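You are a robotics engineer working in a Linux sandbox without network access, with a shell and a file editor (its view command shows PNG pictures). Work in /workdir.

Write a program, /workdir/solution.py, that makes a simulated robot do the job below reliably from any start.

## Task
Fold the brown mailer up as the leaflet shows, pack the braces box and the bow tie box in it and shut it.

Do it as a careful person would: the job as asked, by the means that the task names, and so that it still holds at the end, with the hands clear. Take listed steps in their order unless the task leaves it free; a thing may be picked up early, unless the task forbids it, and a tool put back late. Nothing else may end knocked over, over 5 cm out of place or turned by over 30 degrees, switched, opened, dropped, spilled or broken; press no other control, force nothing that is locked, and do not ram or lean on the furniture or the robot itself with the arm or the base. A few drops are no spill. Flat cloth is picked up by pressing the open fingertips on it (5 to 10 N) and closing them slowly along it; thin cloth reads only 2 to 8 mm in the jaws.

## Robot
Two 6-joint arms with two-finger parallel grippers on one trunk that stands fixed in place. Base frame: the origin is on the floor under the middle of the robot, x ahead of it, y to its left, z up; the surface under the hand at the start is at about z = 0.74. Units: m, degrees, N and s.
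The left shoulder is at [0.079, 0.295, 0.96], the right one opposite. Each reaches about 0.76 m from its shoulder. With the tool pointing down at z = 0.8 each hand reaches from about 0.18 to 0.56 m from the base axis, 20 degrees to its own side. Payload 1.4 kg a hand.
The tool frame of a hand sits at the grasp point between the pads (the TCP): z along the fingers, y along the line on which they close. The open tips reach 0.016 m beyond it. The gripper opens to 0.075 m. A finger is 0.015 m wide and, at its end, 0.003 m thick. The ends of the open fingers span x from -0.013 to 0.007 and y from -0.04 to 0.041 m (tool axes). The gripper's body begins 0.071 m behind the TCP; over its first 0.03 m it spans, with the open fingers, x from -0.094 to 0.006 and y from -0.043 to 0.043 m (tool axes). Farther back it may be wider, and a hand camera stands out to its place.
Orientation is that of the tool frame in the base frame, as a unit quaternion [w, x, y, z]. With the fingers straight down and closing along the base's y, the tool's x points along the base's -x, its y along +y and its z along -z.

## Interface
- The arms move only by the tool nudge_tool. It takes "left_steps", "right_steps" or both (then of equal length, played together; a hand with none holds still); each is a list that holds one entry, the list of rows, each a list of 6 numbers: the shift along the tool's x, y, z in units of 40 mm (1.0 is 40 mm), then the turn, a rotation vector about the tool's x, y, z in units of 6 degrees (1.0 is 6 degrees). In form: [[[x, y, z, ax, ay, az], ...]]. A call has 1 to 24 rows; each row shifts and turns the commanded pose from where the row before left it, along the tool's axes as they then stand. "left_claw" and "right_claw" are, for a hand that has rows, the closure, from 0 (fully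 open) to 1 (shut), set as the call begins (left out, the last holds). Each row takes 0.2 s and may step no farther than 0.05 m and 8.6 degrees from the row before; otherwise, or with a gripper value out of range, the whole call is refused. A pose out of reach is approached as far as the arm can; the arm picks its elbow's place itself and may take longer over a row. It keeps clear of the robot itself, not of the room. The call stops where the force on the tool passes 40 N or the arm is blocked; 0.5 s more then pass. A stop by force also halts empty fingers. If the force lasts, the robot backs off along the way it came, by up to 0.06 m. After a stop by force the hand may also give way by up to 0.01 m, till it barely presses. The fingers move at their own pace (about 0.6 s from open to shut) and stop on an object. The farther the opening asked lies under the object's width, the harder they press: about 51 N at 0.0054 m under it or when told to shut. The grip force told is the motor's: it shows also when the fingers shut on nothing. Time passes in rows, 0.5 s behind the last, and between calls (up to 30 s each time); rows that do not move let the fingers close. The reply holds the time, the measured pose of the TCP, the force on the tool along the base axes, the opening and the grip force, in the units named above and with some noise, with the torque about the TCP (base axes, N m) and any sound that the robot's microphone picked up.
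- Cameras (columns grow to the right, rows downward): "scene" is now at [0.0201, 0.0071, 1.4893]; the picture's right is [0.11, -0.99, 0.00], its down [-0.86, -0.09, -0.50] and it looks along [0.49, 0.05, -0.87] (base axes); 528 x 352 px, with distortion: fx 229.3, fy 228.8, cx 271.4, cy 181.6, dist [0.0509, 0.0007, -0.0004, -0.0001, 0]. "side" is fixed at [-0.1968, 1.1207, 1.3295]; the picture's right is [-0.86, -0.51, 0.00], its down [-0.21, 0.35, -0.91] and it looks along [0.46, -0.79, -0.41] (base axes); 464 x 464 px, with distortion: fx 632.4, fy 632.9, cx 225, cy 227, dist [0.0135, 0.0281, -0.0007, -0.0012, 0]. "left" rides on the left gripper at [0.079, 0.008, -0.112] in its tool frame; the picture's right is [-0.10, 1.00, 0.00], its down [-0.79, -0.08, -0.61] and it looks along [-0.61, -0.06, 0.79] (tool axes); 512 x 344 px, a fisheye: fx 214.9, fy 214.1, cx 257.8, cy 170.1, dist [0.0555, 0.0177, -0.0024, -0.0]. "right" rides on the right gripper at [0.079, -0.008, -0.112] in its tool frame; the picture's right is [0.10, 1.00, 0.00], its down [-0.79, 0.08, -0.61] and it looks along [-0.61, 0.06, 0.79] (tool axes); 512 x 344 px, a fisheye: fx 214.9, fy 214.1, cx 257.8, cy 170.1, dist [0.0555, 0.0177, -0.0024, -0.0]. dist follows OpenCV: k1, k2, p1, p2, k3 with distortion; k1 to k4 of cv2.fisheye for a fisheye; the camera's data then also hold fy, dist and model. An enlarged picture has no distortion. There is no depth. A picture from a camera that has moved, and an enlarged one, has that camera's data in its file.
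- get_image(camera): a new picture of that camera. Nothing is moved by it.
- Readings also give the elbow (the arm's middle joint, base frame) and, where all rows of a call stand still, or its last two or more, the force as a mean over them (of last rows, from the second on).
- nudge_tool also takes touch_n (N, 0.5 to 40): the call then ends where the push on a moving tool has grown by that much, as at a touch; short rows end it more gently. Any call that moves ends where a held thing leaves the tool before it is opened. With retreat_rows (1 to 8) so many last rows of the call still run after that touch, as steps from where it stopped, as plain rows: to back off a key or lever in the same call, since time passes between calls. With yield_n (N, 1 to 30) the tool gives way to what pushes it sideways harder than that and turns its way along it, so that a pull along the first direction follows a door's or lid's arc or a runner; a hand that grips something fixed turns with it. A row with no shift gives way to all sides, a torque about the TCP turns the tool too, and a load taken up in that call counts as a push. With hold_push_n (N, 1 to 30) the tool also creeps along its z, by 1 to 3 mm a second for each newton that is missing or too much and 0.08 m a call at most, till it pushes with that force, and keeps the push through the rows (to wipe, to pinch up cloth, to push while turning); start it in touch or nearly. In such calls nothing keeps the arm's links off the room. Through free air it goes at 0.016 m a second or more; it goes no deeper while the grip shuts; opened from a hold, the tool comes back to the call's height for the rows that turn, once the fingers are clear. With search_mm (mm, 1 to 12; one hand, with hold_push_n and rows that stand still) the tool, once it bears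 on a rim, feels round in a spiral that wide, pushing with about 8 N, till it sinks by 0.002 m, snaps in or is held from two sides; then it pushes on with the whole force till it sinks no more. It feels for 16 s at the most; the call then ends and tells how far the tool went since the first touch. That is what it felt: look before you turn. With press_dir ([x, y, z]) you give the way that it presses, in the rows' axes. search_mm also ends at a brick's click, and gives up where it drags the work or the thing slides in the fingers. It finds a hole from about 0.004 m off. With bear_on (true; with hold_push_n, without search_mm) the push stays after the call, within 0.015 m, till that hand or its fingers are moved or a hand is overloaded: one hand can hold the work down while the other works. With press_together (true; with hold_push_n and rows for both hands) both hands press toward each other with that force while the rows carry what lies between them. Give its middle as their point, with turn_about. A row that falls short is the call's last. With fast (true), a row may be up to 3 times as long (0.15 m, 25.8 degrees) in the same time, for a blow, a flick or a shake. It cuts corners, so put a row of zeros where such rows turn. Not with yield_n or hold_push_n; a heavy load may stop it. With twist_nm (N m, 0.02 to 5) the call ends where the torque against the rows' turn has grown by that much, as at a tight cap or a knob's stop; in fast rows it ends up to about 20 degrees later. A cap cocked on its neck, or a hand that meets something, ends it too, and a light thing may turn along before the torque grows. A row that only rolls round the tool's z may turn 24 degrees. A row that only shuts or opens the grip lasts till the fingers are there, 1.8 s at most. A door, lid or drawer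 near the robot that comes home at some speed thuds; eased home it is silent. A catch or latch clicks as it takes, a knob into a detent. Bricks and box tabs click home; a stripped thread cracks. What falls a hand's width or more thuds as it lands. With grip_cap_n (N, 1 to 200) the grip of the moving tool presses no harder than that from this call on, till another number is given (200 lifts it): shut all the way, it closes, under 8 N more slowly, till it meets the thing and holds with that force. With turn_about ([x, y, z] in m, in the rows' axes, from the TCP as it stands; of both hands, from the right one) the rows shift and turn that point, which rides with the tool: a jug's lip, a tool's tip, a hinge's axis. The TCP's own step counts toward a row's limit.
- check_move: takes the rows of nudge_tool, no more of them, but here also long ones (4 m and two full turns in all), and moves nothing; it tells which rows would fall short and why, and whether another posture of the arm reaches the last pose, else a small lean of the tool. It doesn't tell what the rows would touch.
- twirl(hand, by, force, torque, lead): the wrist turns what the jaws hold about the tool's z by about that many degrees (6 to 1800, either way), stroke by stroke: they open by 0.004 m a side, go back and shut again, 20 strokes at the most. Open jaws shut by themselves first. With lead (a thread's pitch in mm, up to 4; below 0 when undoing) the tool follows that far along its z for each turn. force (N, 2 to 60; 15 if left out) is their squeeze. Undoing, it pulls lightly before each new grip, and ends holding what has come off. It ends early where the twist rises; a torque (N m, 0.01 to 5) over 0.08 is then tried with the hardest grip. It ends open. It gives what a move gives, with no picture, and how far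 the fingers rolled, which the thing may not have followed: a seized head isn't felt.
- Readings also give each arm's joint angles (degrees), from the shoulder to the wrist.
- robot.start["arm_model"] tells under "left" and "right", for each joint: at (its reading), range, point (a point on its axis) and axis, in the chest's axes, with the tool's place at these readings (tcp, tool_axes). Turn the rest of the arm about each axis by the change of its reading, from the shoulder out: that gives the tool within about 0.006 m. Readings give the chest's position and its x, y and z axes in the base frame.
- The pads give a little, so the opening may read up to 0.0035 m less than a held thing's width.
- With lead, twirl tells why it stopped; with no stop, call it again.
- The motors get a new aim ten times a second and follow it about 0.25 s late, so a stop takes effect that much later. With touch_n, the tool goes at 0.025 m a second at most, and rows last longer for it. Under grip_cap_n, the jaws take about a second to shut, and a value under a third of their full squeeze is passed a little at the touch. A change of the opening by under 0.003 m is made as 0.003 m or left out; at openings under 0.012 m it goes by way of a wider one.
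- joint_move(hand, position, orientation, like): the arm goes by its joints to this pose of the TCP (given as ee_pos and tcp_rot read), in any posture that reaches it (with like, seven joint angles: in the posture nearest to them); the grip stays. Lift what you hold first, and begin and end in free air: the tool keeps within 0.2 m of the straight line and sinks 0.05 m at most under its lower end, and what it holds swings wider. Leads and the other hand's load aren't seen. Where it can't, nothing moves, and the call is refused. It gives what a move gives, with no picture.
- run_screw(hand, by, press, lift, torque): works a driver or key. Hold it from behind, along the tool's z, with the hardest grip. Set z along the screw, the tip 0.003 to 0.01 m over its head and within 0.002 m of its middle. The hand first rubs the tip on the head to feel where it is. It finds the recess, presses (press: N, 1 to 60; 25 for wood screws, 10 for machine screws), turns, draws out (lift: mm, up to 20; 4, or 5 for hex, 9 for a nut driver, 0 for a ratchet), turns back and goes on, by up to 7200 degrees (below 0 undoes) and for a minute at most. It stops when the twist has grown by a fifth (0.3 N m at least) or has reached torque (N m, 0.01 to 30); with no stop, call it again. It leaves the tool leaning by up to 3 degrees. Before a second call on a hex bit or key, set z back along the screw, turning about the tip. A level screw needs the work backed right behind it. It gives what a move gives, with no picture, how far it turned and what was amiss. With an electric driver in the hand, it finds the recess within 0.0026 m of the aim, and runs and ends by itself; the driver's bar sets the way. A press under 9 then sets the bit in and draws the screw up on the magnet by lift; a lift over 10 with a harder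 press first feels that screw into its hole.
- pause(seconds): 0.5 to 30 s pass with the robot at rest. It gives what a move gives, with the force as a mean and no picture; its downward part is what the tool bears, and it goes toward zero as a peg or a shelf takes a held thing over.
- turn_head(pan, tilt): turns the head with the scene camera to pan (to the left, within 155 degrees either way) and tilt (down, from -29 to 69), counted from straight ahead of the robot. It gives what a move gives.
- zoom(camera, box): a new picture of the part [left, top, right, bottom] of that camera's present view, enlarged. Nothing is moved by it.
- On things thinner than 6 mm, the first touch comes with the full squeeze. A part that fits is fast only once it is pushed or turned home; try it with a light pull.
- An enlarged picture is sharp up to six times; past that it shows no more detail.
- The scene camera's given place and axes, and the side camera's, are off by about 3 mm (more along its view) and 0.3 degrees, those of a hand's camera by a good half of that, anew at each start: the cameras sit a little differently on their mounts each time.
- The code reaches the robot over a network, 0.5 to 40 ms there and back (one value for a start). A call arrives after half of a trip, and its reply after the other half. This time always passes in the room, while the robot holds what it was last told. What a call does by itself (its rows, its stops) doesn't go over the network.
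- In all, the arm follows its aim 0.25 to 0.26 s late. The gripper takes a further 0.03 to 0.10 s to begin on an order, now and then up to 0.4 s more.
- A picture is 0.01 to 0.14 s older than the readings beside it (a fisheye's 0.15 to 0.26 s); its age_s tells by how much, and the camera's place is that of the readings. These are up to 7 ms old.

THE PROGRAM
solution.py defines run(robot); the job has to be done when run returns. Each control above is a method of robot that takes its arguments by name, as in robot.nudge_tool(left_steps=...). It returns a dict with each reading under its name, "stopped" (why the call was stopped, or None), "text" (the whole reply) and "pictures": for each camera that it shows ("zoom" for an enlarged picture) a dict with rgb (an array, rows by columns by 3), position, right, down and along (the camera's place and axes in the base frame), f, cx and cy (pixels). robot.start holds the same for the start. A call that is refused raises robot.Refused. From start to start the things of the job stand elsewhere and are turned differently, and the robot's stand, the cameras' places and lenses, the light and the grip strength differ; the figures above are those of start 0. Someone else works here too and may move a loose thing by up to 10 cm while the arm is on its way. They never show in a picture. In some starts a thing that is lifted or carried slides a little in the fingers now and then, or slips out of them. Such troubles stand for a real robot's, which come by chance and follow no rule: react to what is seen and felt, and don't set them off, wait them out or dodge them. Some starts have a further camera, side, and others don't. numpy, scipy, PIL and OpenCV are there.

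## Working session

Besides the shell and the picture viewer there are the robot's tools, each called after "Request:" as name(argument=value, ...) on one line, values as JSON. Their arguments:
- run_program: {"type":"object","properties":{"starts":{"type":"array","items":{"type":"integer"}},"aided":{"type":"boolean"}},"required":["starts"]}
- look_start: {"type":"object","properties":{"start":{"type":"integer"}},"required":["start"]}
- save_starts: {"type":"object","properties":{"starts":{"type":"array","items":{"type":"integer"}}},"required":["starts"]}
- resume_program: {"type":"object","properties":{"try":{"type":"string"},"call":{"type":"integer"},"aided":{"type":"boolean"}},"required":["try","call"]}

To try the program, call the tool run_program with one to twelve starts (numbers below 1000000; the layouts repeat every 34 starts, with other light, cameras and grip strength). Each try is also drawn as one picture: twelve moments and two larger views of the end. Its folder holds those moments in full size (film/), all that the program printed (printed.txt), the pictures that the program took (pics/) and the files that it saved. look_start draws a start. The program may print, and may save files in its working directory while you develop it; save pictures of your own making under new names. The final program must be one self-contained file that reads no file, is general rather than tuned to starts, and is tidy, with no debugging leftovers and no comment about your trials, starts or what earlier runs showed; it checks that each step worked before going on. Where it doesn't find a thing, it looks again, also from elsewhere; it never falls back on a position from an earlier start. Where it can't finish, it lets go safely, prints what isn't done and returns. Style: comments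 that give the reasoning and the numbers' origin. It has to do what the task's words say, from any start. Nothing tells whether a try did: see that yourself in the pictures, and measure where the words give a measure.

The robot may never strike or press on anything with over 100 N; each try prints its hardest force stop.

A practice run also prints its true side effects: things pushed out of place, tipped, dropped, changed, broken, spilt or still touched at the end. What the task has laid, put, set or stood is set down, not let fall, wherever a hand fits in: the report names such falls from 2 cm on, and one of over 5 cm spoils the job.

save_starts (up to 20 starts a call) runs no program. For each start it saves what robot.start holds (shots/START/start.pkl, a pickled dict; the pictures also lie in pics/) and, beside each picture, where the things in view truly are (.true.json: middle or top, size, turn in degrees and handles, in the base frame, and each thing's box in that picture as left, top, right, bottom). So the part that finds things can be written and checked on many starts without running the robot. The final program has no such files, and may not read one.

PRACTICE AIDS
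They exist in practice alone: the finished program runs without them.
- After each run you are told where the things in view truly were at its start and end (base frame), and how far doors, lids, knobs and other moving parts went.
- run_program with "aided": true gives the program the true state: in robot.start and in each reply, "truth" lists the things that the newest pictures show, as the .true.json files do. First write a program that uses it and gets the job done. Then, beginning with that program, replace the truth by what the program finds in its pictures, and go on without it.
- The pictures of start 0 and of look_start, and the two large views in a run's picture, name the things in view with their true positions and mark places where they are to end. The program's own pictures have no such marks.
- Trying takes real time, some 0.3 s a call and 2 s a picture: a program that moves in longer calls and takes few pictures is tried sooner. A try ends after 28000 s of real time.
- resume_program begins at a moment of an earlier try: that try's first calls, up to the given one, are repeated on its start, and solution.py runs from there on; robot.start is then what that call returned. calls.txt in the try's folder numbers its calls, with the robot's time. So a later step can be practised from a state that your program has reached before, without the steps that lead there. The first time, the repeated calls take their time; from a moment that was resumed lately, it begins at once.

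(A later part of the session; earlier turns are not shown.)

View /workdir/v/grid1.png

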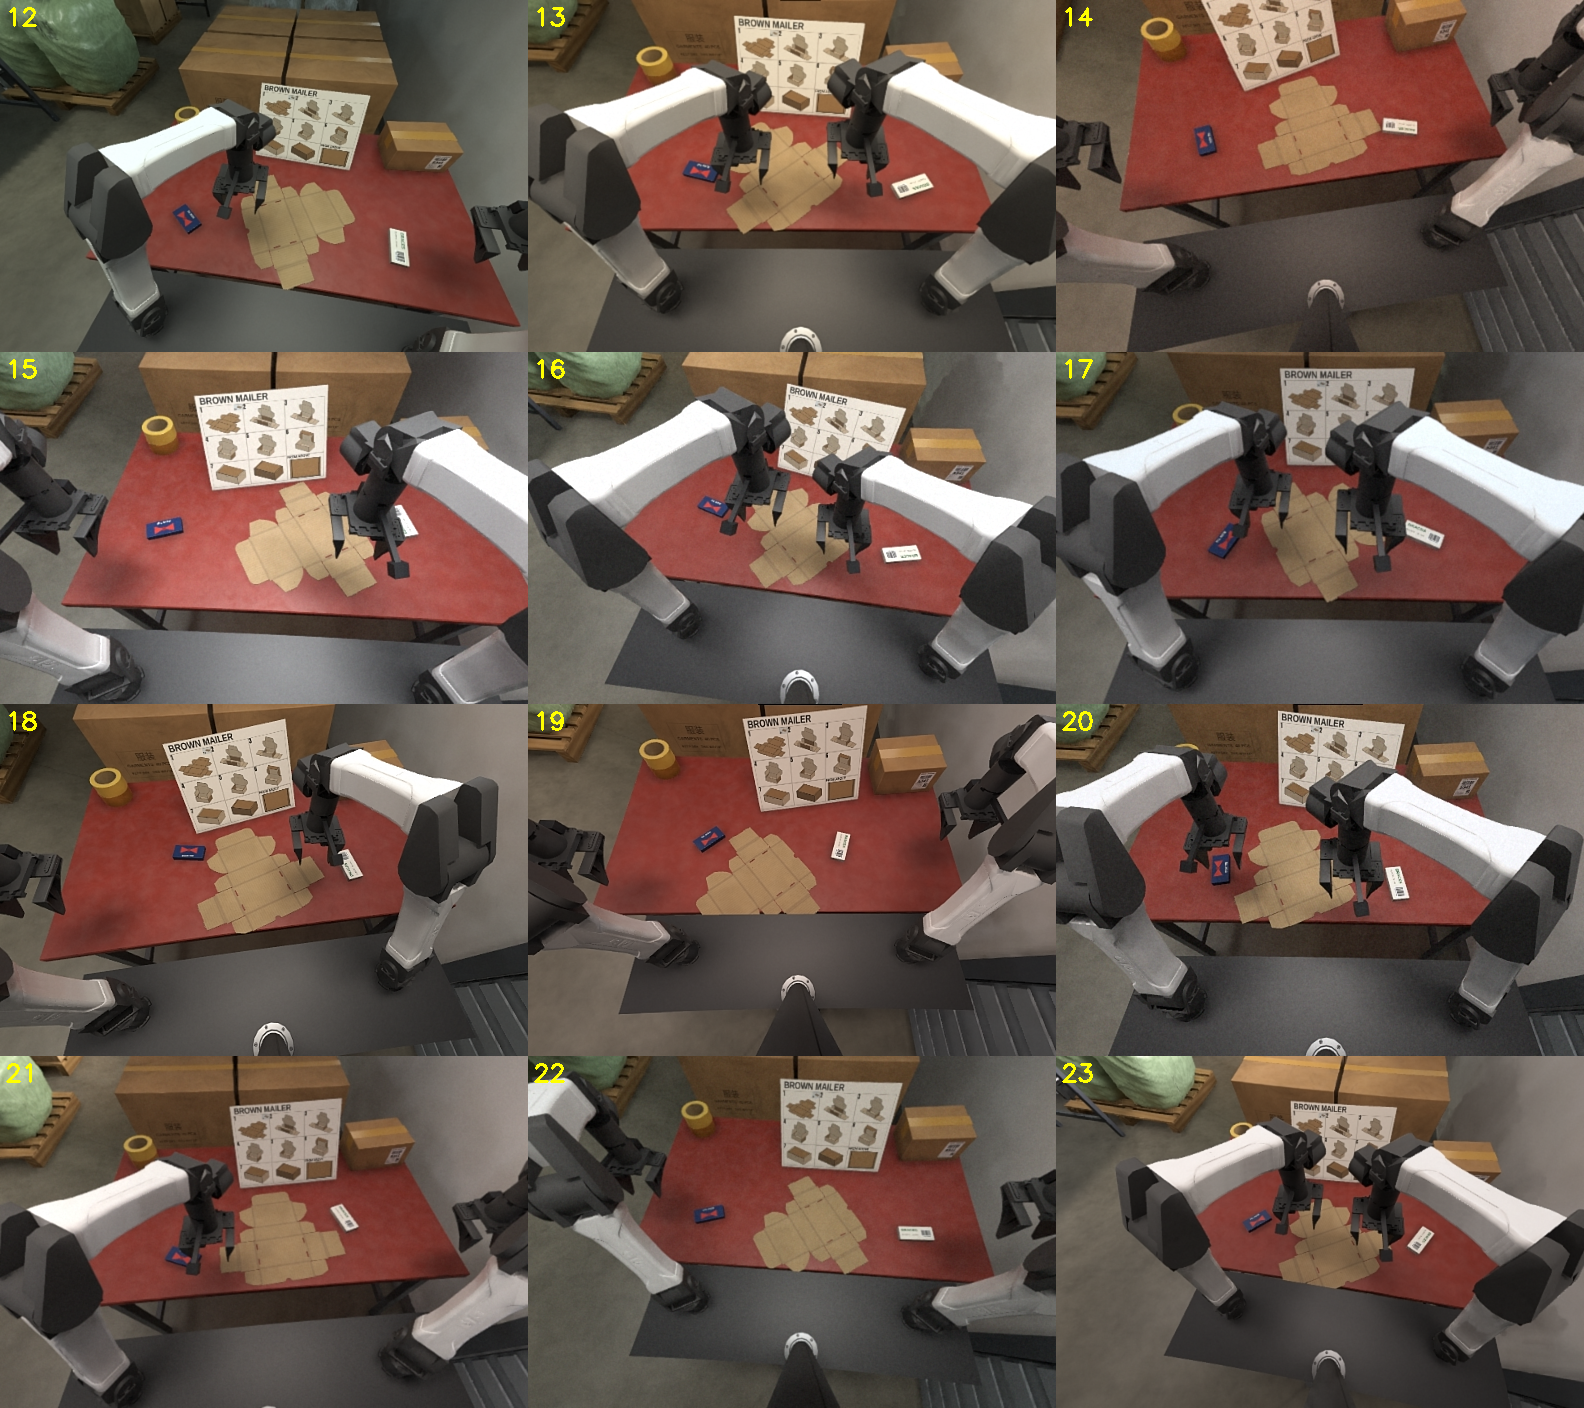

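View /workdir/v/grid2.png

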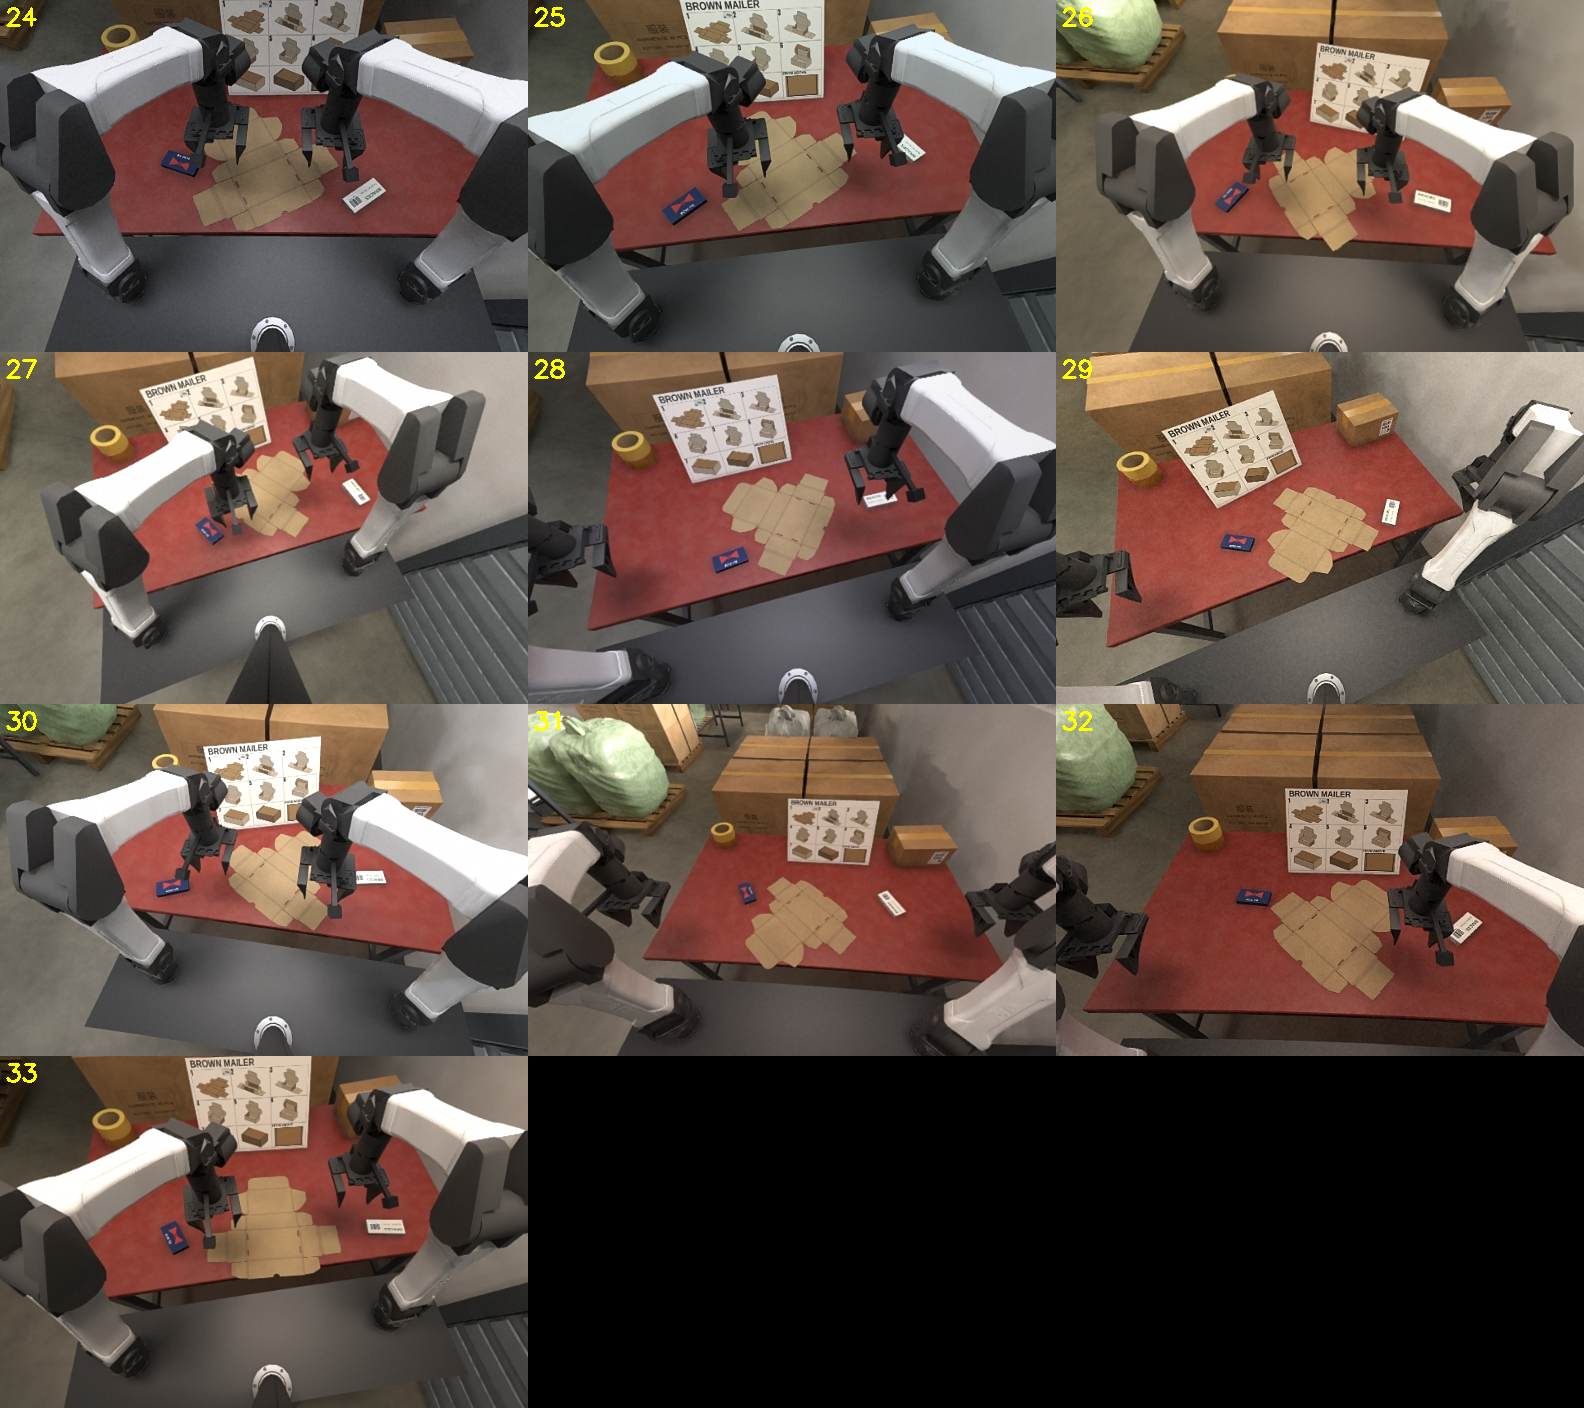

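```bash
cd /workdir; ls -R runs/003_start2 | head -50; cd runs/003_start2; python3 -c "
import cv2, numpy as np
r=lambda n: cv2.resize(cv2.imread(n+'_zoom.png'),None,fx=1.5,fy=1.5,interpolation=cv2.INTER_CUBIC)
cv2.imwrite('/workdir/v/leaf.png',np.vstack([np.hstack([r('b'),r('c')]),np.hstack([r('d'),r('e')]),np.hstack([r('a'),r('f')])]))
"; head -c 3000 printed.txt
```

```text
runs/003_start2:
a_zoom.png
b_zoom.png
c_zoom.png
calls.txt
d_zoom.png
e_zoom.png
f_zoom.png
film
film.png
g_zoom.png
h_zoom.png
pics
printed.txt
solution.py

runs/003_start2/film:
00_0s.png
01_0s.png
02_0s.png
03_0s.png
04_0s.png
05_0s.png
06_0s.png
07_0s.png
08_0s.png
09_0s.png
10_0s.png
11_0s.png

runs/003_start2/pics:
000_left.json
000_left.png
000_right.json
000_right.png
000_scene.json
000_scene.png
000_side.json
000_side.png
001_zoom.json
001_zoom.png
002_zoom.json
002_zoom.png
003_zoom.json
003_zoom.png
004_zoom.json
004_zoom.png
005_zoom.json
005_zoom.png
006_zoom.json
[{'name': 'brown mailer', 'centre': [0.448, -0.141, 0.741], 'size': [0.186, 0.113, 0.003], 'yaw': -82.0, 'tilt': 0, 'foot_top_z': [0.74, 0.743]}, {'name': 'braces box', 'centre': [0.497, -0.549, 0.749], 'size': [0.12, 0.052, 0.018], 'yaw': -20.0, 'tilt': 0, 'foot_top_z': [0.74, 0.758]}, {'name': 'brown mailer inside', 'top': [0.452, -0.141, 0.743], 'size': [0.142, 0.086], 'yaw': -82.0}, {'name': 'bow tie box', 'centre': [0.565, 0.263, 0.749], 'size': [0.11, 0.055, 0.018], 'yaw': -151.0, 'tilt': 0, 'foot_top_z': [0.74, 0.758]}, {'name': 'brown mailer right inner wall', 'centre': [0.476, -0.33, 0.741], 'handles': [[0.479, -0.353, 0.741]], 'moves': 'turns', 'axis': [-0.99, -0.15, 0.0], 'pivot': [0.472, -0.301, 0.741], 'now': 0.0, 'shut_open': [90.0, 0.0]}, {'name': 'brown mailer right front ear', 'centre': [0.38, -0.268, 0.741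], 'handles': [[0.387, -0.286, 0.741]], 'moves': 'turns', 'axis': [-0.99, -0.15, 0.0], 'pivot': [0.375, -0.243, 0.741], 'now': -0.0, 'shut_open': [90.0, 0.0]}, {'name': 'brown mailer right wall top', 'centre': [0.471, -0.298, 0.741], 'moves': 'turns', 'axis': [-0.99, -0.15, 0.0], 'pivot': [0.471, -0.294, 0.741], 'now': 0.0, 'shut_open': [90.0, 0.0]}, {'name': 'brown mailer left inner wall', 'centre': [0.42, 0.048, 0.741], 'handles': [[0.417, 0.07, 0.741]], 'moves': 'turns', 'axis': [0.99, 0.15, 0.0], 'pivot': [0.425, 0.018, 0.741], 'now': 0.0, 'shut_open': [90.0, 0.0]}, {'name': 'brown mailer right outer wall', 'centre': [0.466, -0.264, 0.741], 'moves': 'turns', 'axis': [-0.99, -0.15, 0.0], 'pivot': [0.462, -0.234, 0.741], 'now': -0.0, 'shut_open': [90.0, 0.0]}]
['Refused', 'start']
a zoom {'position': array([ 0.0212, -0.0096,  1.4908]), 'right': array([-0.1416, -0.9899,  0.    ]), 'down': array([-0.848 ,  0.1213, -0.516 ]), 'along': array([ 0.5108, -0.0731, -0.8566]), 'f': 905.5, 'cx': 411.8, 'cy': 575.3, 'age_s': 0.119, 'rgb': (354, 528, 3)}
b zoom {'position': array([ 0.0212, -0.0096,  1.4908]), 'right': array([-0.1416, -0.9899,  0.    ]), 'down': array([-0.848 ,  0.1213, -0.516 ]), 'along': array([ 0.5108, -0.073 , -0.8566]), 'f': 1805.0, 'cx': 771.5, 'cy': 1078.1, 'age_s': 0.129, 'rgb': (354, 528, 3)}
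c zoom {'position': array([ 0.0212, -0.0096,  1.4908]), 'right': array([-0.1415, -0.9899,  0.    ]), 'down': array([-0.848 ,  0.1212, -0.516 ]), 'along': array([ 0.5108, -0.073 , -0.8566]), 'f': 1826.1, 'cx': 382.5, 'cy': 1091.9, 'age_s': 0.116, 'rgb': (354, 528, 3)}
d zoom {'position': array([ 0.0212, -0.0096,  1.4908]), 'right': array([-0.1415, -0.9899,  0.    ]), 'down': array([-0.848 ,  0.1212, -0.516 ]), 'along': array([ 0.5108, -0.073 , -0.8566]), 'f': 1683.0, 'cx': 706.7, 'cy': 778.9, 'age_s': 0.136, 'rgb': (354, 528, 3)}
e zoom {'position': array([ 0.0212, -0.0096,  1.4908]), 'right': array([-0.1415, -0.9899,  0.    ]), 'down': array([-0.848 ,  0.1212, -0.516 ]), 'along': array([ 0.5108, -0.073 , -0.8566]), 'f': 1696.0, 'cx': 361.0, 'cy': 805.3, 'age_s': 0.113, 'rgb': (354, 528, 3)}
f zoom {'position': array([ 0.0212,
```

View /workdir/v/leaf.png

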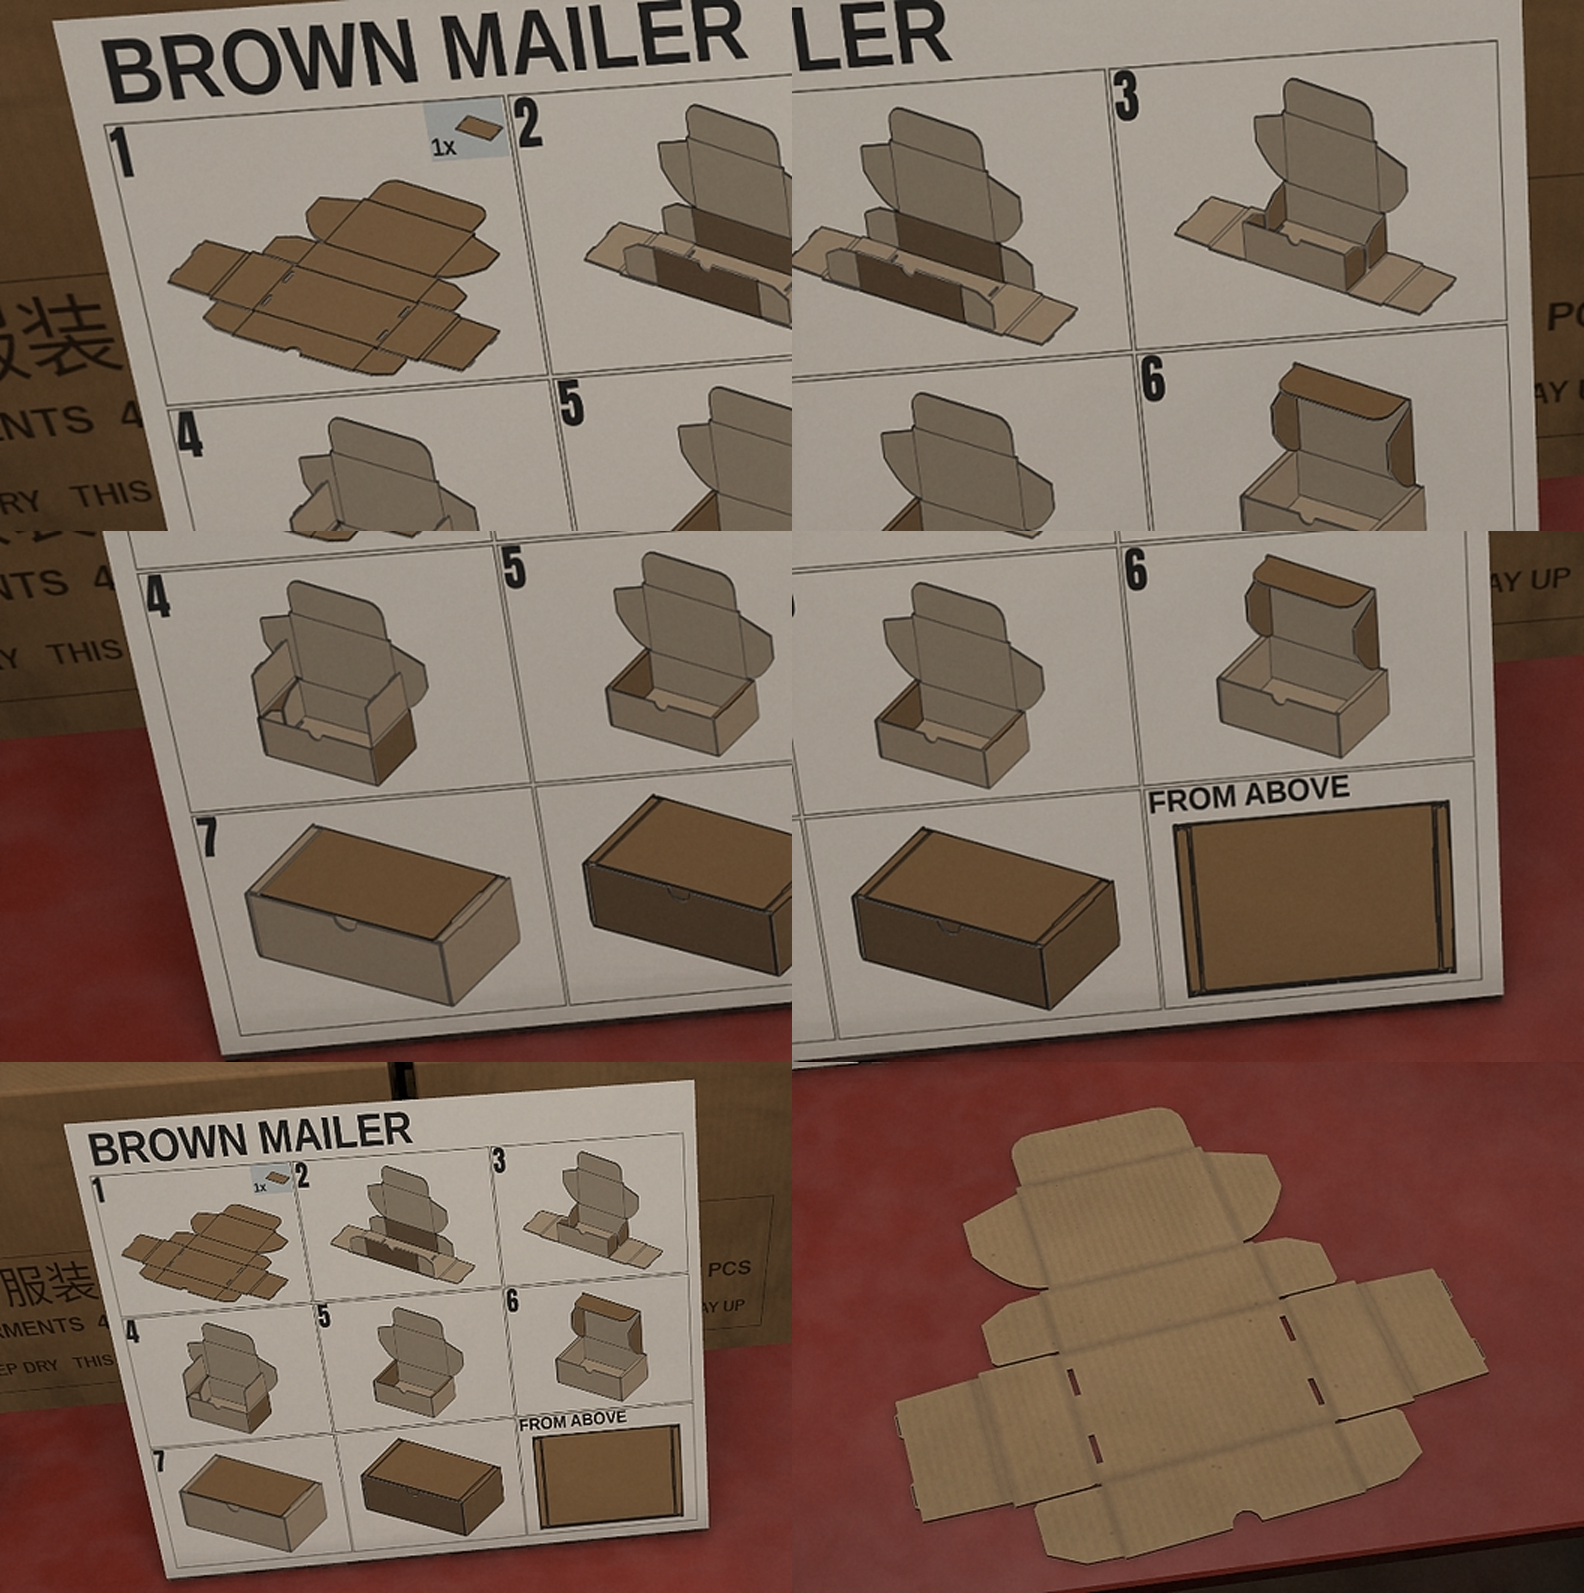

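```bash
cd /workdir; cat > geo.py <<'EOF'
import json, glob, numpy as np, collections
acc=collections.defaultdict(lambda: collections.defaultdict(list))
for s in range(34):
    th={}
    for f in glob.glob(f'shots/{s}/pics/*.true.json'):
        for t in json.load(open(f))['things']: th[t['name']]=t
    m=th['brown mailer']; c=np.array(m['centre'])
    # better yaw from pivots
    P=[(n,t) for n,t in th.items() if 'pivot' in t]
    a=np.radians(m['yaw'])
    if 'brown mailer left wall top' in th and 'brown mailer right wall top' in th:
        d=np.array(th['brown mailer right wall top']['pivot'])-th['brown mailer left wall top']['pivot']; a=np.arctan2(d[1],d[0])
    R=np.array([[np.cos(a),-np.sin(a),0],[np.sin(a),np.cos(a),0],[0,0,1]])
    for n,t in th.items():
        if 'mailer' not in n: continue
        for k in ('centre','pivot','top'):
            if k in t: acc[n][k].append(R.T@(np.array(t[k])-c))
        if 'handles' in t:
            for i,h in enumerate(t['handles']): acc[n]['h%d'%i].append(R.T@(np.array(h)-c))
        if 'axis' in t: acc[n]['axis'].append(R.T@np.array(t['axis'])/1000); acc[n]['so'].append(np.array(t['shut_open'])/1000)
for n in sorted(acc):
    print(n, {k:np.round(np.mean(v,0)*1000,1).tolist() for k,v in acc[n].items()}, len(next(iter(acc[n].values()))))
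EOF
python3 geo.py
python3 -c "
import pickle, numpy as np
for s in range(34):
    d=pickle.load(open(f'shots/{s}/start.pkl','rb'))
    p=d['pictures']['scene']; q=d['pictures']['side']
    print(s,d['left_ee_pos'],d['right_ee_pos'],d['head pan, tilt'],d['chest position'],p['f'],d['pictures']['left']['f'],q['position'],q['f'])
"
```

```text
brown mailer {'centre': [0.0, 0.0, 0.0]} 34
brown mailer back wall {'centre': [-0.2, 87.3, 0.0], 'pivot': [-0.1, 56.6, 0.0], 'axis': [1.0, 0.0, 0.0], 'so': [90.0, 0.0]} 27
brown mailer front wall {'centre': [0.0, -86.8, 0.0], 'pivot': [0.0, -56.5, 0.0], 'axis': [-1.0, -0.0, 0.0], 'so': [90.0, 0.0]} 24
brown mailer inside {'top': [-0.1, 3.9, 2.0]} 34
brown mailer left back ear {'centre': [-114.9, 85.5, 0.0], 'pivot': [-90.0, 87.7, 0.0], 'h0': [-134.5, 81.6, 0.0], 'axis': [-0.0, 1.0, 0.0], 'so': [90.0, 0.0]} 23
brown mailer left front ear {'centre': [-114.8, -85.8, 0.0], 'pivot': [-89.7, -87.9, 0.0], 'h0': [-134.3, -81.9, 0.0], 'axis': [-0.0, 1.0, 0.0], 'so': [90.0, 0.0]} 26
brown mailer left inner wall {'centre': [-191.2, -0.2, 0.0], 'pivot': [-161.1, -0.2, 0.0], 'h0': [-213.5, -0.3, 0.0], 'axis': [-0.0, 1.0, 0.0], 'so': [90.0, 0.0]} 26
brown mailer left lid wing {'centre': [-104.8, 173.1, 0.0], 'pivot': [-82.4, 170.7, 0.0], 'h0': [-126.5, 184.4, 0.0], 'axis': [-0.0, 1.0, 0.0], 'so': [90.0, 0.0]} 16
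brown mailer left outer wall {'centre': [-124.0, -0.1, 0.0], 'pivot': [-93.4, -0.1, 0.0], 'axis': [-0.0, 1.0, 0.0], 'so': [90.0, 0.0]} 27
brown mailer left wall top {'centre': [-157.9, -0.2, 0.0], 'pivot': [-154.3, -0.2, 0.0], 'axis': [-0.0, 1.0, 0.0], 'so': [90.0, 0.0]} 26
brown mailer lid {'centre': [-0.3, 172.4, 0.0], 'pivot': [-0.3, 117.5, 0.0], 'axis': [1.0, 0.0, 0.0], 'so': [90.0, 0.0]} 18
brown mailer right back ear {'centre': [114.6, 85.9, 0.0], 'pivot': [89.7, 87.9, 0.0], 'h0': [134.0, 82.0, 0.0], 'axis': [0.0, -1.0, 0.0], 'so': [90.0, 0.0]} 19
brown mailer right front ear {'centre': [114.8, -85.7, 0.0], 'pivot': [89.9, -87.8, 0.0], 'h0': [134.3, -81.8, 0.0], 'axis': [0.0, -1.0, 0.0], 'so': [90.0, 0.0]} 22
brown mailer right inner wall {'centre': [191.1, 0.0, 0.0], 'pivot': [161.0, 0.0, 0.0], 'h0': [213.3, -0.1, 0.0], 'axis': [0.0, -1.0, 0.0], 'so': [90.0, 0.0]} 19
brown mailer right lid wing {'centre': [104.1, 173.3, 0.0], 'pivot': [81.6, 171.0, 0.0], 'h0': [125.7, 184.8, 0.0], 'axis': [0.0, -1.0, 0.0], 'so': [90.0, 0.0]} 18
brown mailer right outer wall {'centre': [124.0, -0.1, 0.0], 'pivot': [93.3, 0.1, 0.0], 'axis': [0.0, -1.0, 0.0], 'so': [90.0, 0.0]} 23
brown mailer right wall top {'centre': [157.9, -0.0, 0.0], 'pivot': [154.3, 0.0, 0.0], 'axis': [0.0, -1.0, 0.0], 'so': [90.0, 0.0]} 21
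brown mailer tuck flap {'centre': [-0.7, 254.2, 0.0], 'pivot': [-0.5, 227.2, 0.0], 'h0': [-0.6, 273.3, 0.0], 'axis': [1.0, 0.0, 0.0], 'so': [90.0, 0.0]} 14
0 [0.3308, 0.2174, 1.001] [0.2613, -0.0834, 1.0072] [6.2, 60.2] [0.0, -0.0001, 0.96] 229.3 214.9 [-0.1968  1.1207  1.3295] 632.4
1 [0.2788, 0.4373, 0.9517] [0.2398, -0.4844, 1.025] [3.8, 47.5] [-0.0, -0.0001, 0.9598] 218.2 214.9 [-0.2059  1.4675  1.6408] 632.4
2 [0.2973, 0.3985, 0.9517] [0.2537, -0.5936, 0.9537] [-8.1, 58.9] [-0.0002, 0.0001, 0.9599] 249.4 214.9 [ 1.1064 -0.8213  1.2801] 343.1
3 [0.3142, 0.1122, 0.9532] [0.3095, -0.1273, 1.0015] [2.6, 63.0] [-0.0001, 0.0001, 0.9601] 203.2 214.9 [0.0373 0.8722 1.0586] 632.4
4 [0.3027, 0.1404, 0.9944] [0.2664, -0.0668, 1.0126] [5.0, 63.8] [-0.0002, 0.0001, 0.9601] 268.1 214.9 [1.1746 0.4134 1.2342] 384.4
5 [0.3102, 0.1223, 1.001] [0.3009, -0.5562, 0.9532] [2.2, 62.0] [-0.0, 0.0, 0.9601] 268.7 214.9 [0.8517 0.6154 1.1518] 371.6
6 [0.268, 0.0602, 0.9817] [0.2389, -0.4885, 0.9851] [-0.1, 61.0] [-0.0001, 0.0, 0.96] 260.0 214.9 [0.1769 0.7658 1.1777] 475.6
7 [0.3111, 0.2461, 0.9526] [0.2918, -0.4142, 0.9941] [7.9, 61.8] [-0.0, 0.0, 0.96] 245.1 214.9 [-0.1921  1.1793  1.125 ] 632.4
8 [0.3464, 0.1883, 0.973] [0.3197, -0.0969, 0.9531] [-1.3, 61.7] [0.0, 0.0001, 0.9598] 246.3 214.9 [0.1388 0.8218 1.2689] 500.9
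9 [0.2988, 0.1511, 0.9829] [0.2649, -0.0725, 1.0081] [-3.4, 66.3] [0.0002, -0.0, 0.9601] 236.7 214.9 [0.7467 0.8171 1.0521] 417.3
10 [0.2671, 0.4603, 0.9525] [0.3204, -0.5318, 0.9546] [-16.1, 53.4] [-0.0002, -0.0, 0.9599] 228.2 214.9 [0.4636 0.9362 1.1635] 493.1
11 [0.3041, 0.5542, 0.9532] [0.3169, -0.1094, 0.9531] [-3.7, 55.4] [-0.0001, 0.0001, 0.96] 211.6 214.9 [-0.1563  1.6258  1.2686] 632.4
12 [0.3103, 0.123, 0.986] [0.269, -0.4481, 0.9818] [8.0, 53.4] [-0.0002, -0.0, 0.96] 223.3 214.9 [0.2875 0.9271 1.0673] 436.8
13 [0.3064, 0.1321, 0.9529] [0.3084, -0.1247, 0.9836] [0.5, 62.1] [0.0001, -0.0001, 0.9602] 252.3 214.9 [0.0964 1.1538 1.2004] 632.4
14 [0.2719, 0.4447, 0.9989] [0.3104, -0.5492, 0.9528] [-8.5, 68.8] [0.0001, -0.0001, 0.96] 235.5 214.9 [ 1.2504 -0.7126  1.1558] 416.2
15 [0.2825, 0.4266, 0.9982] [0.2933, -0.1587, 1.0139] [2.6, 57.5] [-0.0, 0.0001, 0.9601] 274.5 214.9 [ 1.2486 -0.4592  1.2411] 419.2
16 [0.2981, 0.1509, 1.0201] [0.2685, -0.0573, 0.9527] [7.5, 61.6] [0.0001, 0.0001, 0.9601] 228.1 214.9 [0.2095 0.9024 1.149 ] 531.8
17 [0.362, 0.1595, 0.9529] [0.2653, -0.068, 1.0099] [0.7, 59.9] [0.0, -0.0001, 0.9599] 271.7 214.9 [0.0574 0.7365 1.21  ] 572.7
18 [0.2729, 0.4443, 1.0044] [0.3585, -0.1654, 0.953] [-7.5, 62.1] [0.0003, -0.0001, 0.9601] 238.6 214.9 [0.0372 0.8654 1.0675] 632.4
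19 [0.2183, 0.501, 0.9862] [0.3706, -0.4578, 0.9493] [-0.7, 68.7] [0.0001, 0.0, 0.9602] 216.2 214.9 [0.8827 0.837  1.0993] 371.6
20 [0.3675, 0.2643, 0.9516] [0.2704, -0.0455, 0.9964] [0.6, 61.5] [-0.0001, -0.0, 0.9599] 255.7 214.9 [0.4512 0.9336 1.0728] 440.4
21 [0.3159, 0.1127, 0.9516] [0.2929, -0.5626, 0.953] [-4.8, 57.6] [0.0, 0.0002, 0.96] 238.7 214.9 [0.2013 0.7433 1.1285] 533.6
22 [0.3501, 0.4959, 0.9521] [0.2436, -0.4822, 1.0248] [4.1, 66.9] [-0.0001, 0.0001, 0.9602] 208.6 214.9 [0.5014 0.9519 1.0695] 470.8
23 [0.3016, 0.1426, 0.9878] [0.2651, -0.0637, 1.0019] [9.7, 63.0] [-0.0001, 0.0001, 0.9601] 202.5 214.9 [0.0372 0.7843 1.2751] 437.0
24 [0.3155, 0.11, 0.9529] [0.3099, -0.124, 0.9528] [0.5, 65.3] [0.0001, -0.0, 0.9599] 267.7 214.9 [0.044  0.7816 1.1655] 477.9
25 [0.3224, 0.0855, 0.953] [0.3389, -0.2019, 0.9532] [-6.8, 62.5] [0.0002, -0.0, 0.9599] 274.1 214.9 [0.1255 0.7883 1.1621] 473.4
26 [0.3524, 0.1776, 0.9528] [0.3169, -0.1076, 0.9531] [3.4, 58.8] [-0.0, 0.0001, 0.9601] 229.2 214.9 [0.3021 1.254  1.3621] 632.4
27 [0.2741, -0.0042, 0.9527] [0.3414, -0.2807, 0.978] [-17.5, 68.8] [0.0001, -0.0001, 0.9601] 198.3 214.9 [-0.1794  0.9041  1.2396] 580.7
28 [0.3013, 0.3938, 0.9505] [0.3081, -0.2904, 1.0181] [-15.1, 62.1] [-0.0001, 0.0, 0.96] 231.2 214.9 [ 1.1077 -0.6302  1.2276] 364.9
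29 [0.3058, 0.3772, 0.9497] [0.2267, -0.6089, 0.9525] [-21.9, 60.2] [-0.0001, -0.0003, 0.96] 221.0 214.9 [0.6445 0.8551 1.0905] 622.9
30 [0.3223, 0.2274, 0.9529] [0.2652, -0.0706, 0.9877] [8.4, 61.9] [-0.0002, 0.0, 0.9601] 226.9 214.9 [-0.0061  0.8155  1.2299] 525.7
31 [0.2658, 0.4557, 0.9967] [0.3193, -0.5331, 0.9523] [3.3, 52.2] [-0.0001, 0.0, 0.9599] 199.6 214.9 [0.0696 0.8493 1.064 ] 632.4
32 [0.2638, 0.4614, 0.9525] [0.3494, -0.181, 0.9533] [2.3, 49.2] [-0.0001, -0.0, 0.96] 274.4 214.9 [0.2019 0.9053 1.0633] 604.8
33 [0.323, 0.0871, 0.953] [0.3436, -0.2783, 0.9529] [-8.7, 64.1] [-0.0001, -0.0001, 0.9598] 243.4 214.9 [0.3298 0.8098 1.0627] 403.3
```

View /workdir/runs/003_start2/film.png

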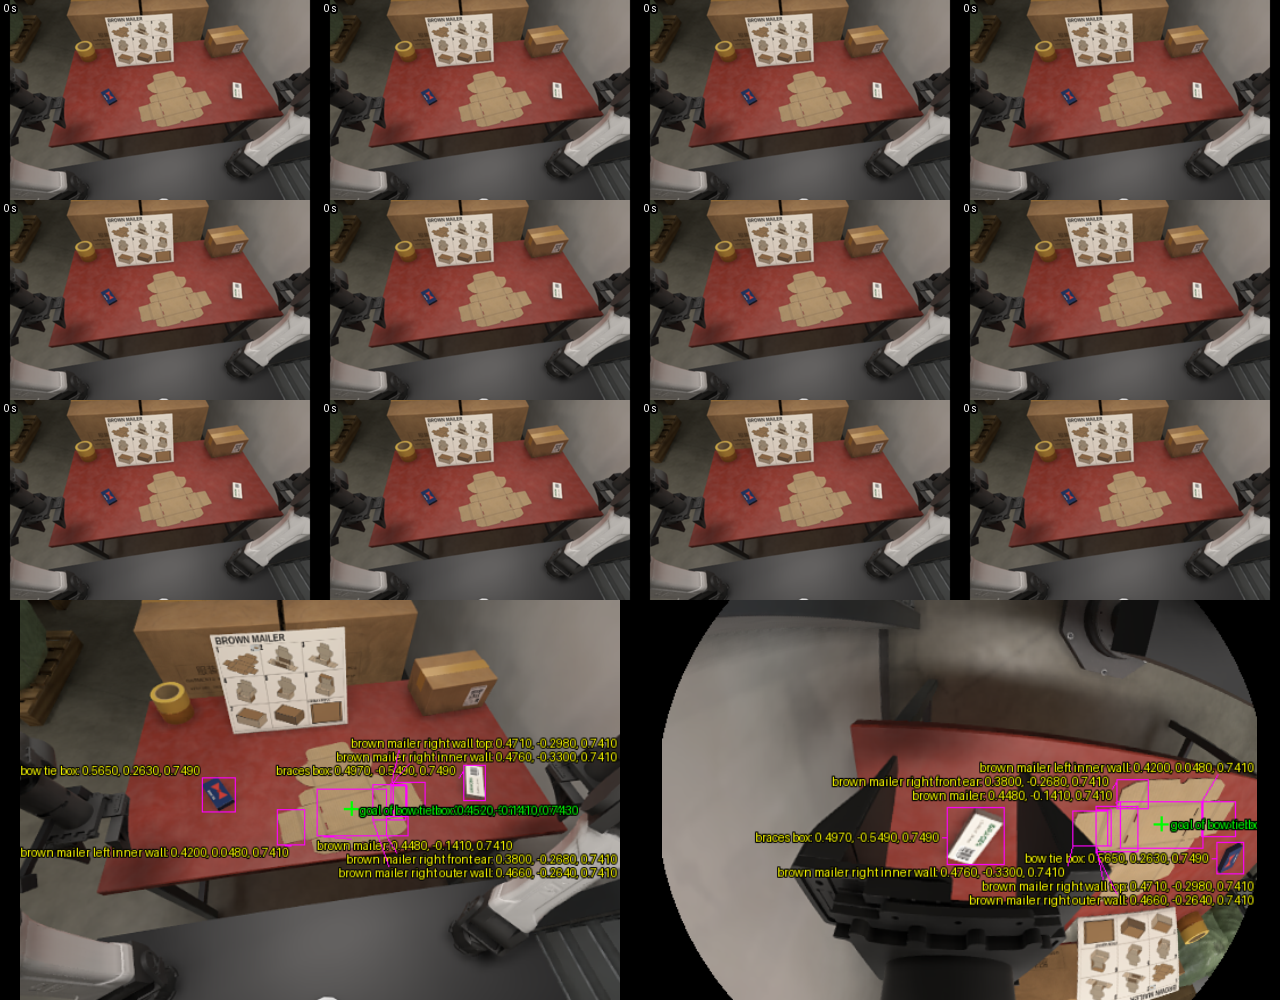

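```bash
cd /workdir; cat > solution.py <<'EOF'
import numpy as np, cv2, time, os, sys
from scipy.spatial.transform import Rotation as Rot
def save(n,r):
    for k,p in r['pictures'].items():
        cv2.imwrite(f'{n}_{k}.png',p['rgb'][:,:,::-1])
def q2R(q): return Rot.from_quat([q[1],q[2],q[3],q[0]]).as_matrix()
def run(robot):
    print(os.getcwd(), os.path.exists('/workdir/geo.py'))
    t=time.time()
    r=robot.nudge_tool(left_steps=[[[0,0,0,0,0,0]]*2]); print(r['text'], list(r['pictures']), time.time()-t, [x['name'] for x in r.get('truth',[])])
    t=time.time()
    r=robot.nudge_tool(left_steps=[[[0,-1,0,0,0,0]]*8],right_steps=[[[0,1,0,0,0,0]]*8]); print(r['text'], list(r['pictures']), time.time()-t)
    for i in range(3):
        t=time.time()
        r=robot.nudge_tool(left_steps=[[[0,0,0,0,0,0]]*2]); print(r['left_ee_pos'],r['left_tcp_rot'],r['time'], time.time()-t)
    for i in range(6):
        t=time.time()
        r=robot.nudge_tool(left_steps=[[[0,0,0.05,0,0,0]]]); print(r['left_ee_pos'],r['left_tcp_rot'],r['left_ft_force'],r['time'], time.time()-t)
    for i in range(6):
        t=time.time()
        r=robot.nudge_tool(left_steps=[[[0.05,0,0,0,0,0]]]); print(r['left_ee_pos'],r['left_tcp_rot'],r['left_ft_force'],r['time'], time.time()-t)
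    for i in range(6):
        t=time.time()
        r=robot.nudge_tool(left_steps=[[[0,0.05,0,0,0,0]]]); print(r['left_ee_pos'],r['left_tcp_rot'],r['left_ft_force'],r['time'], time.time()-t)
    r=robot.check_move(left_steps=[[[0,0,2,0,0,0],[-10,0,0,0,0,0]]]); print(r)
    t=time.time()
    r=robot.get_image(camera='scene'); print(r['text'], time.time()-t, [x['name'] for x in r.get('truth',[])]); save('a',r)
    r=robot.pause(seconds=0.5); print(r['text'], [x['name'] for x in r.get('truth',[])])
    r=robot.turn_head(pan=0,tilt=60); print(r['text'], list(r['pictures']))
EOF
```

```text
(no output)
```

Request:
run_program(starts=[2], aided=true)

```text
start 2: the program ran to its end; ended at 21 s after 27 calls; force stops 0; side effects: none; picture: runs/004_start2/film.png
truly, at the start (base frame, m): brown mailer middle [0.448, -0.141, 0.741], turned -82.0 degrees; braces box middle [0.497, -0.549, 0.749], turned -20.0 degrees; brown mailer inside top [0.452, -0.141, 0.743], turned -82.0 degrees; bow tie box middle [0.565, 0.263, 0.749], turned -151.0 degrees; brown mailer right inner wall middle [0.476, -0.33, 0.741], turned to 0.0 degrees (shut 90.0, open 0.0); brown mailer right front ear middle [0.38, -0.268, 0.741], turned to -0.0 degrees (shut 90.0, open 0.0); brown mailer right wall top middle [0.471, -0.298, 0.741], turned to 0.0 degrees (shut 90.0, open 0.0); brown mailer left inner wall middle [0.42, 0.048, 0.741], turned to 0.0 degrees (shut 90.0, open 0.0); brown mailer right outer wall middle [0.466, -0.264, 0.741], turned to -0.0 degrees (shut 90.0, open 0.0)
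truly, at the end (base frame, m): brown mailer middle [0.448, -0.141, 0.741], turned -82.0 degrees; braces box middle [0.497, -0.549, 0.749], turned -20.0 degrees; brown mailer inside top [0.452, -0.141, 0.743], turned -82.0 degrees; bow tie box middle [0.565, 0.263, 0.749], turned -151.0 degrees; brown mailer left inner wall middle [0.42, 0.048, 0.741], turned to 0.0 degrees (shut 90.0, open 0.0); brown mailer left front ear middle [0.347, -0.04, 0.741], turned to -0.0 degrees (shut 90.0, open 0.0); brown mailer right front ear middle [0.38, -0.268, 0.741], turned to -0.0 degrees (shut 90.0, open 0.0); brown mailer left wall top middle [0.425, 0.015, 0.741], turned to 0.0 degrees (shut 90.0, open 0.0); brown mailer front wall middle [0.362, -0.154, 0.741], turned to 0.0 degrees (shut 90.0, open 0.0); brown mailer left outer wall middle [0.43, -0.019, 0.741], turned to -0.0 degrees (shut 90.0, open 0.0); brown mailer right outer wall middle [0.466, -0.264, 0.741], turned to -0.0 degrees (shut 90.0, open 0.0); brown mailer right wall top middle [0.471, -0.298, 0.741], turned to 0.0 degrees (shut 90.0, open 0.0); brown mailer right inner wall middle [0.476, -0.33, 0.741], turned to 0.0 degrees (shut 90.0, open 0.0); brown mailer left back ear middle [0.516, -0.015, 0.741], turned to 0.0 degrees (shut 90.0, open 0.0); brown mailer right back ear middle [0.55, -0.243, 0.741], turned to 0.0 degrees (shut 90.0, open 0.0); brown mailer back wall middle [0.534, -0.129, 0.741], turned to -0.0 degrees (shut 90.0, open 0.0)
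truly, parts that move: brown mailer right inner wall turns from 90 (shut) to 0 (open) degrees: 0 at the start, 0 to 0 on the way, 0 at the end; brown mailer right front ear turns from 90 (shut) to 0 (open) degrees: -0 at the start, -0 to -0 on the way, -0 at the end; brown mailer right wall top turns from 90 (shut) to 0 (open) degrees: 0 at the start, 0 to 0 on the way, 0 at the end; brown mailer left inner wall turns from 90 (shut) to 0 (open) degrees: 0 at the start, 0 to 0 on the way, 0 at the end; brown mailer right outer wall turns from 90 (shut) to 0 (open) degrees: -0 at the start, -0 to -0 on the way, -0 at the end; brown mailer left front ear turns from 90 (shut) to 0 (open) degrees: -0 at the start, -0 to -0 on the way, -0 at the end; brown mailer left wall top turns from 90 (shut) to 0 (open) degrees: 0 at the start, 0 to 0 on the way, 0 at the end; brown mailer front wall turns from 90 (shut) to 0 (open) degrees: 0 at the start, 0 to 0 on the way, 0 at the end
741], 'now': -0.0, 'shut_open': [90.0, 0.0]}], 'pictures': {}}
taken 0.44020581245422363 ['brown mailer', 'braces box', 'brown mailer inside', 'bow tie box', 'brown mailer left inner wall', 'brown mailer left front ear', 'brown mailer right front ear', 'brown mailer left wall top', 'brown mailer front wall', 'brown mailer left outer wall', 'brown mailer right outer wall', 'brown mailer right wall top', 'brown mailer right inner wall', 'brown mailer left back ear', 'brown mailer right back ear', 'brown mailer back wall']
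time: 19.6
left_ee_pos: [0.2858, 0.0897, 0.9376]
left_tcp_rot: [-0.007, -0.004, 1.0, 0.002]
left_ft_force: [2.7, -1.8, -0.1]
left_mean force: [1.75, -1.73, 0.16]
left_moment: [0.01, 0.03, 0.02]
left_finger_gap: 0.075
left_finger_force: 0.1
left_joint angles: [37.8, 16.6, 0.0, 95.3, 68.8, 89.7, 38.3]
left_elbow: [0.135, 0.2421, 1.2129]
right_ee_pos: [0.2546, -0.2723, 0.9507]
right_tcp_rot: [0.0, 0.001, 1.0, -0.001]
right_ft_force: [-0.7, 0.3, -0.2]
right_mean force: [-0.62, -0.06, -0.04]
right_moment: [0.01, 0.0, 0.03]
right_finger_gap: 0.075
right_finger_force: 0.1
right_joint angles: [6.7, -6.6, 0.0, 117.5, 69.1, 90.1, 6.8]
right_elbow: [0.0498, -0.3009, 1.2221]
chest position: [-0.0002, 0.0001, 0.9599]
chest axes: [[1.0, 0.0, 0.0], [0.0, 1.0, 0.0], [0.0, 0.0, 1.0]]
head pan, tilt: [-8.1, 58.9] ['brown mailer', 'braces box', 'brown mailer inside', 'bow tie box', 'brown mailer left inner wall', 'brown mailer left front ear', 'brown mailer right front ear', 'brown mailer left wall top', 'brown mailer front wall', 'brown mailer left outer wall', 'brown mailer right outer wall', 'brown mailer right wall top', 'brown mailer right inner wall', 'brown mailer left back ear', 'brown mailer right back ear', 'brown mailer back wall']
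time: 20.7
left_ee_pos: [0.2858, 0.0897, 0.9376]
left_tcp_rot: [-0.007, -0.004, 1.0, 0.002]
left_ft_force: [1.6, -1.9, 0.5]
left_moment: [0.0, 0.03, 0.03]
left_finger_gap: 0.075
left_finger_force: 0.0
left_joint angles: [37.8, 16.6, 0.0, 95.3, 68.8, 89.7, 38.3]
left_elbow: [0.135, 0.2421, 1.2129]
right_ee_pos: [0.2546, -0.2723, 0.9507]
right_tcp_rot: [0.0, 0.001, 1.0, -0.001]
right_ft_force: [0.3, -1.2, -0.6]
right_moment: [0.04, 0.01, 0.0]
right_finger_gap: 0.075
right_finger_force: 0.0
right_joint angles: [6.7, -6.6, 0.0, 117.5, 69.1, 90.1, 6.8]
right_elbow: [0.0498, -0.3009, 1.2221]
chest position: [-0.0002, 0.0001, 0.9599]
chest axes: [[1.0, 0.0, 0.0], [0.0, 1.0, 0.0], [0.0, 0.0, 1.0]]
head pan, tilt: [0.1, 59.9] []
```

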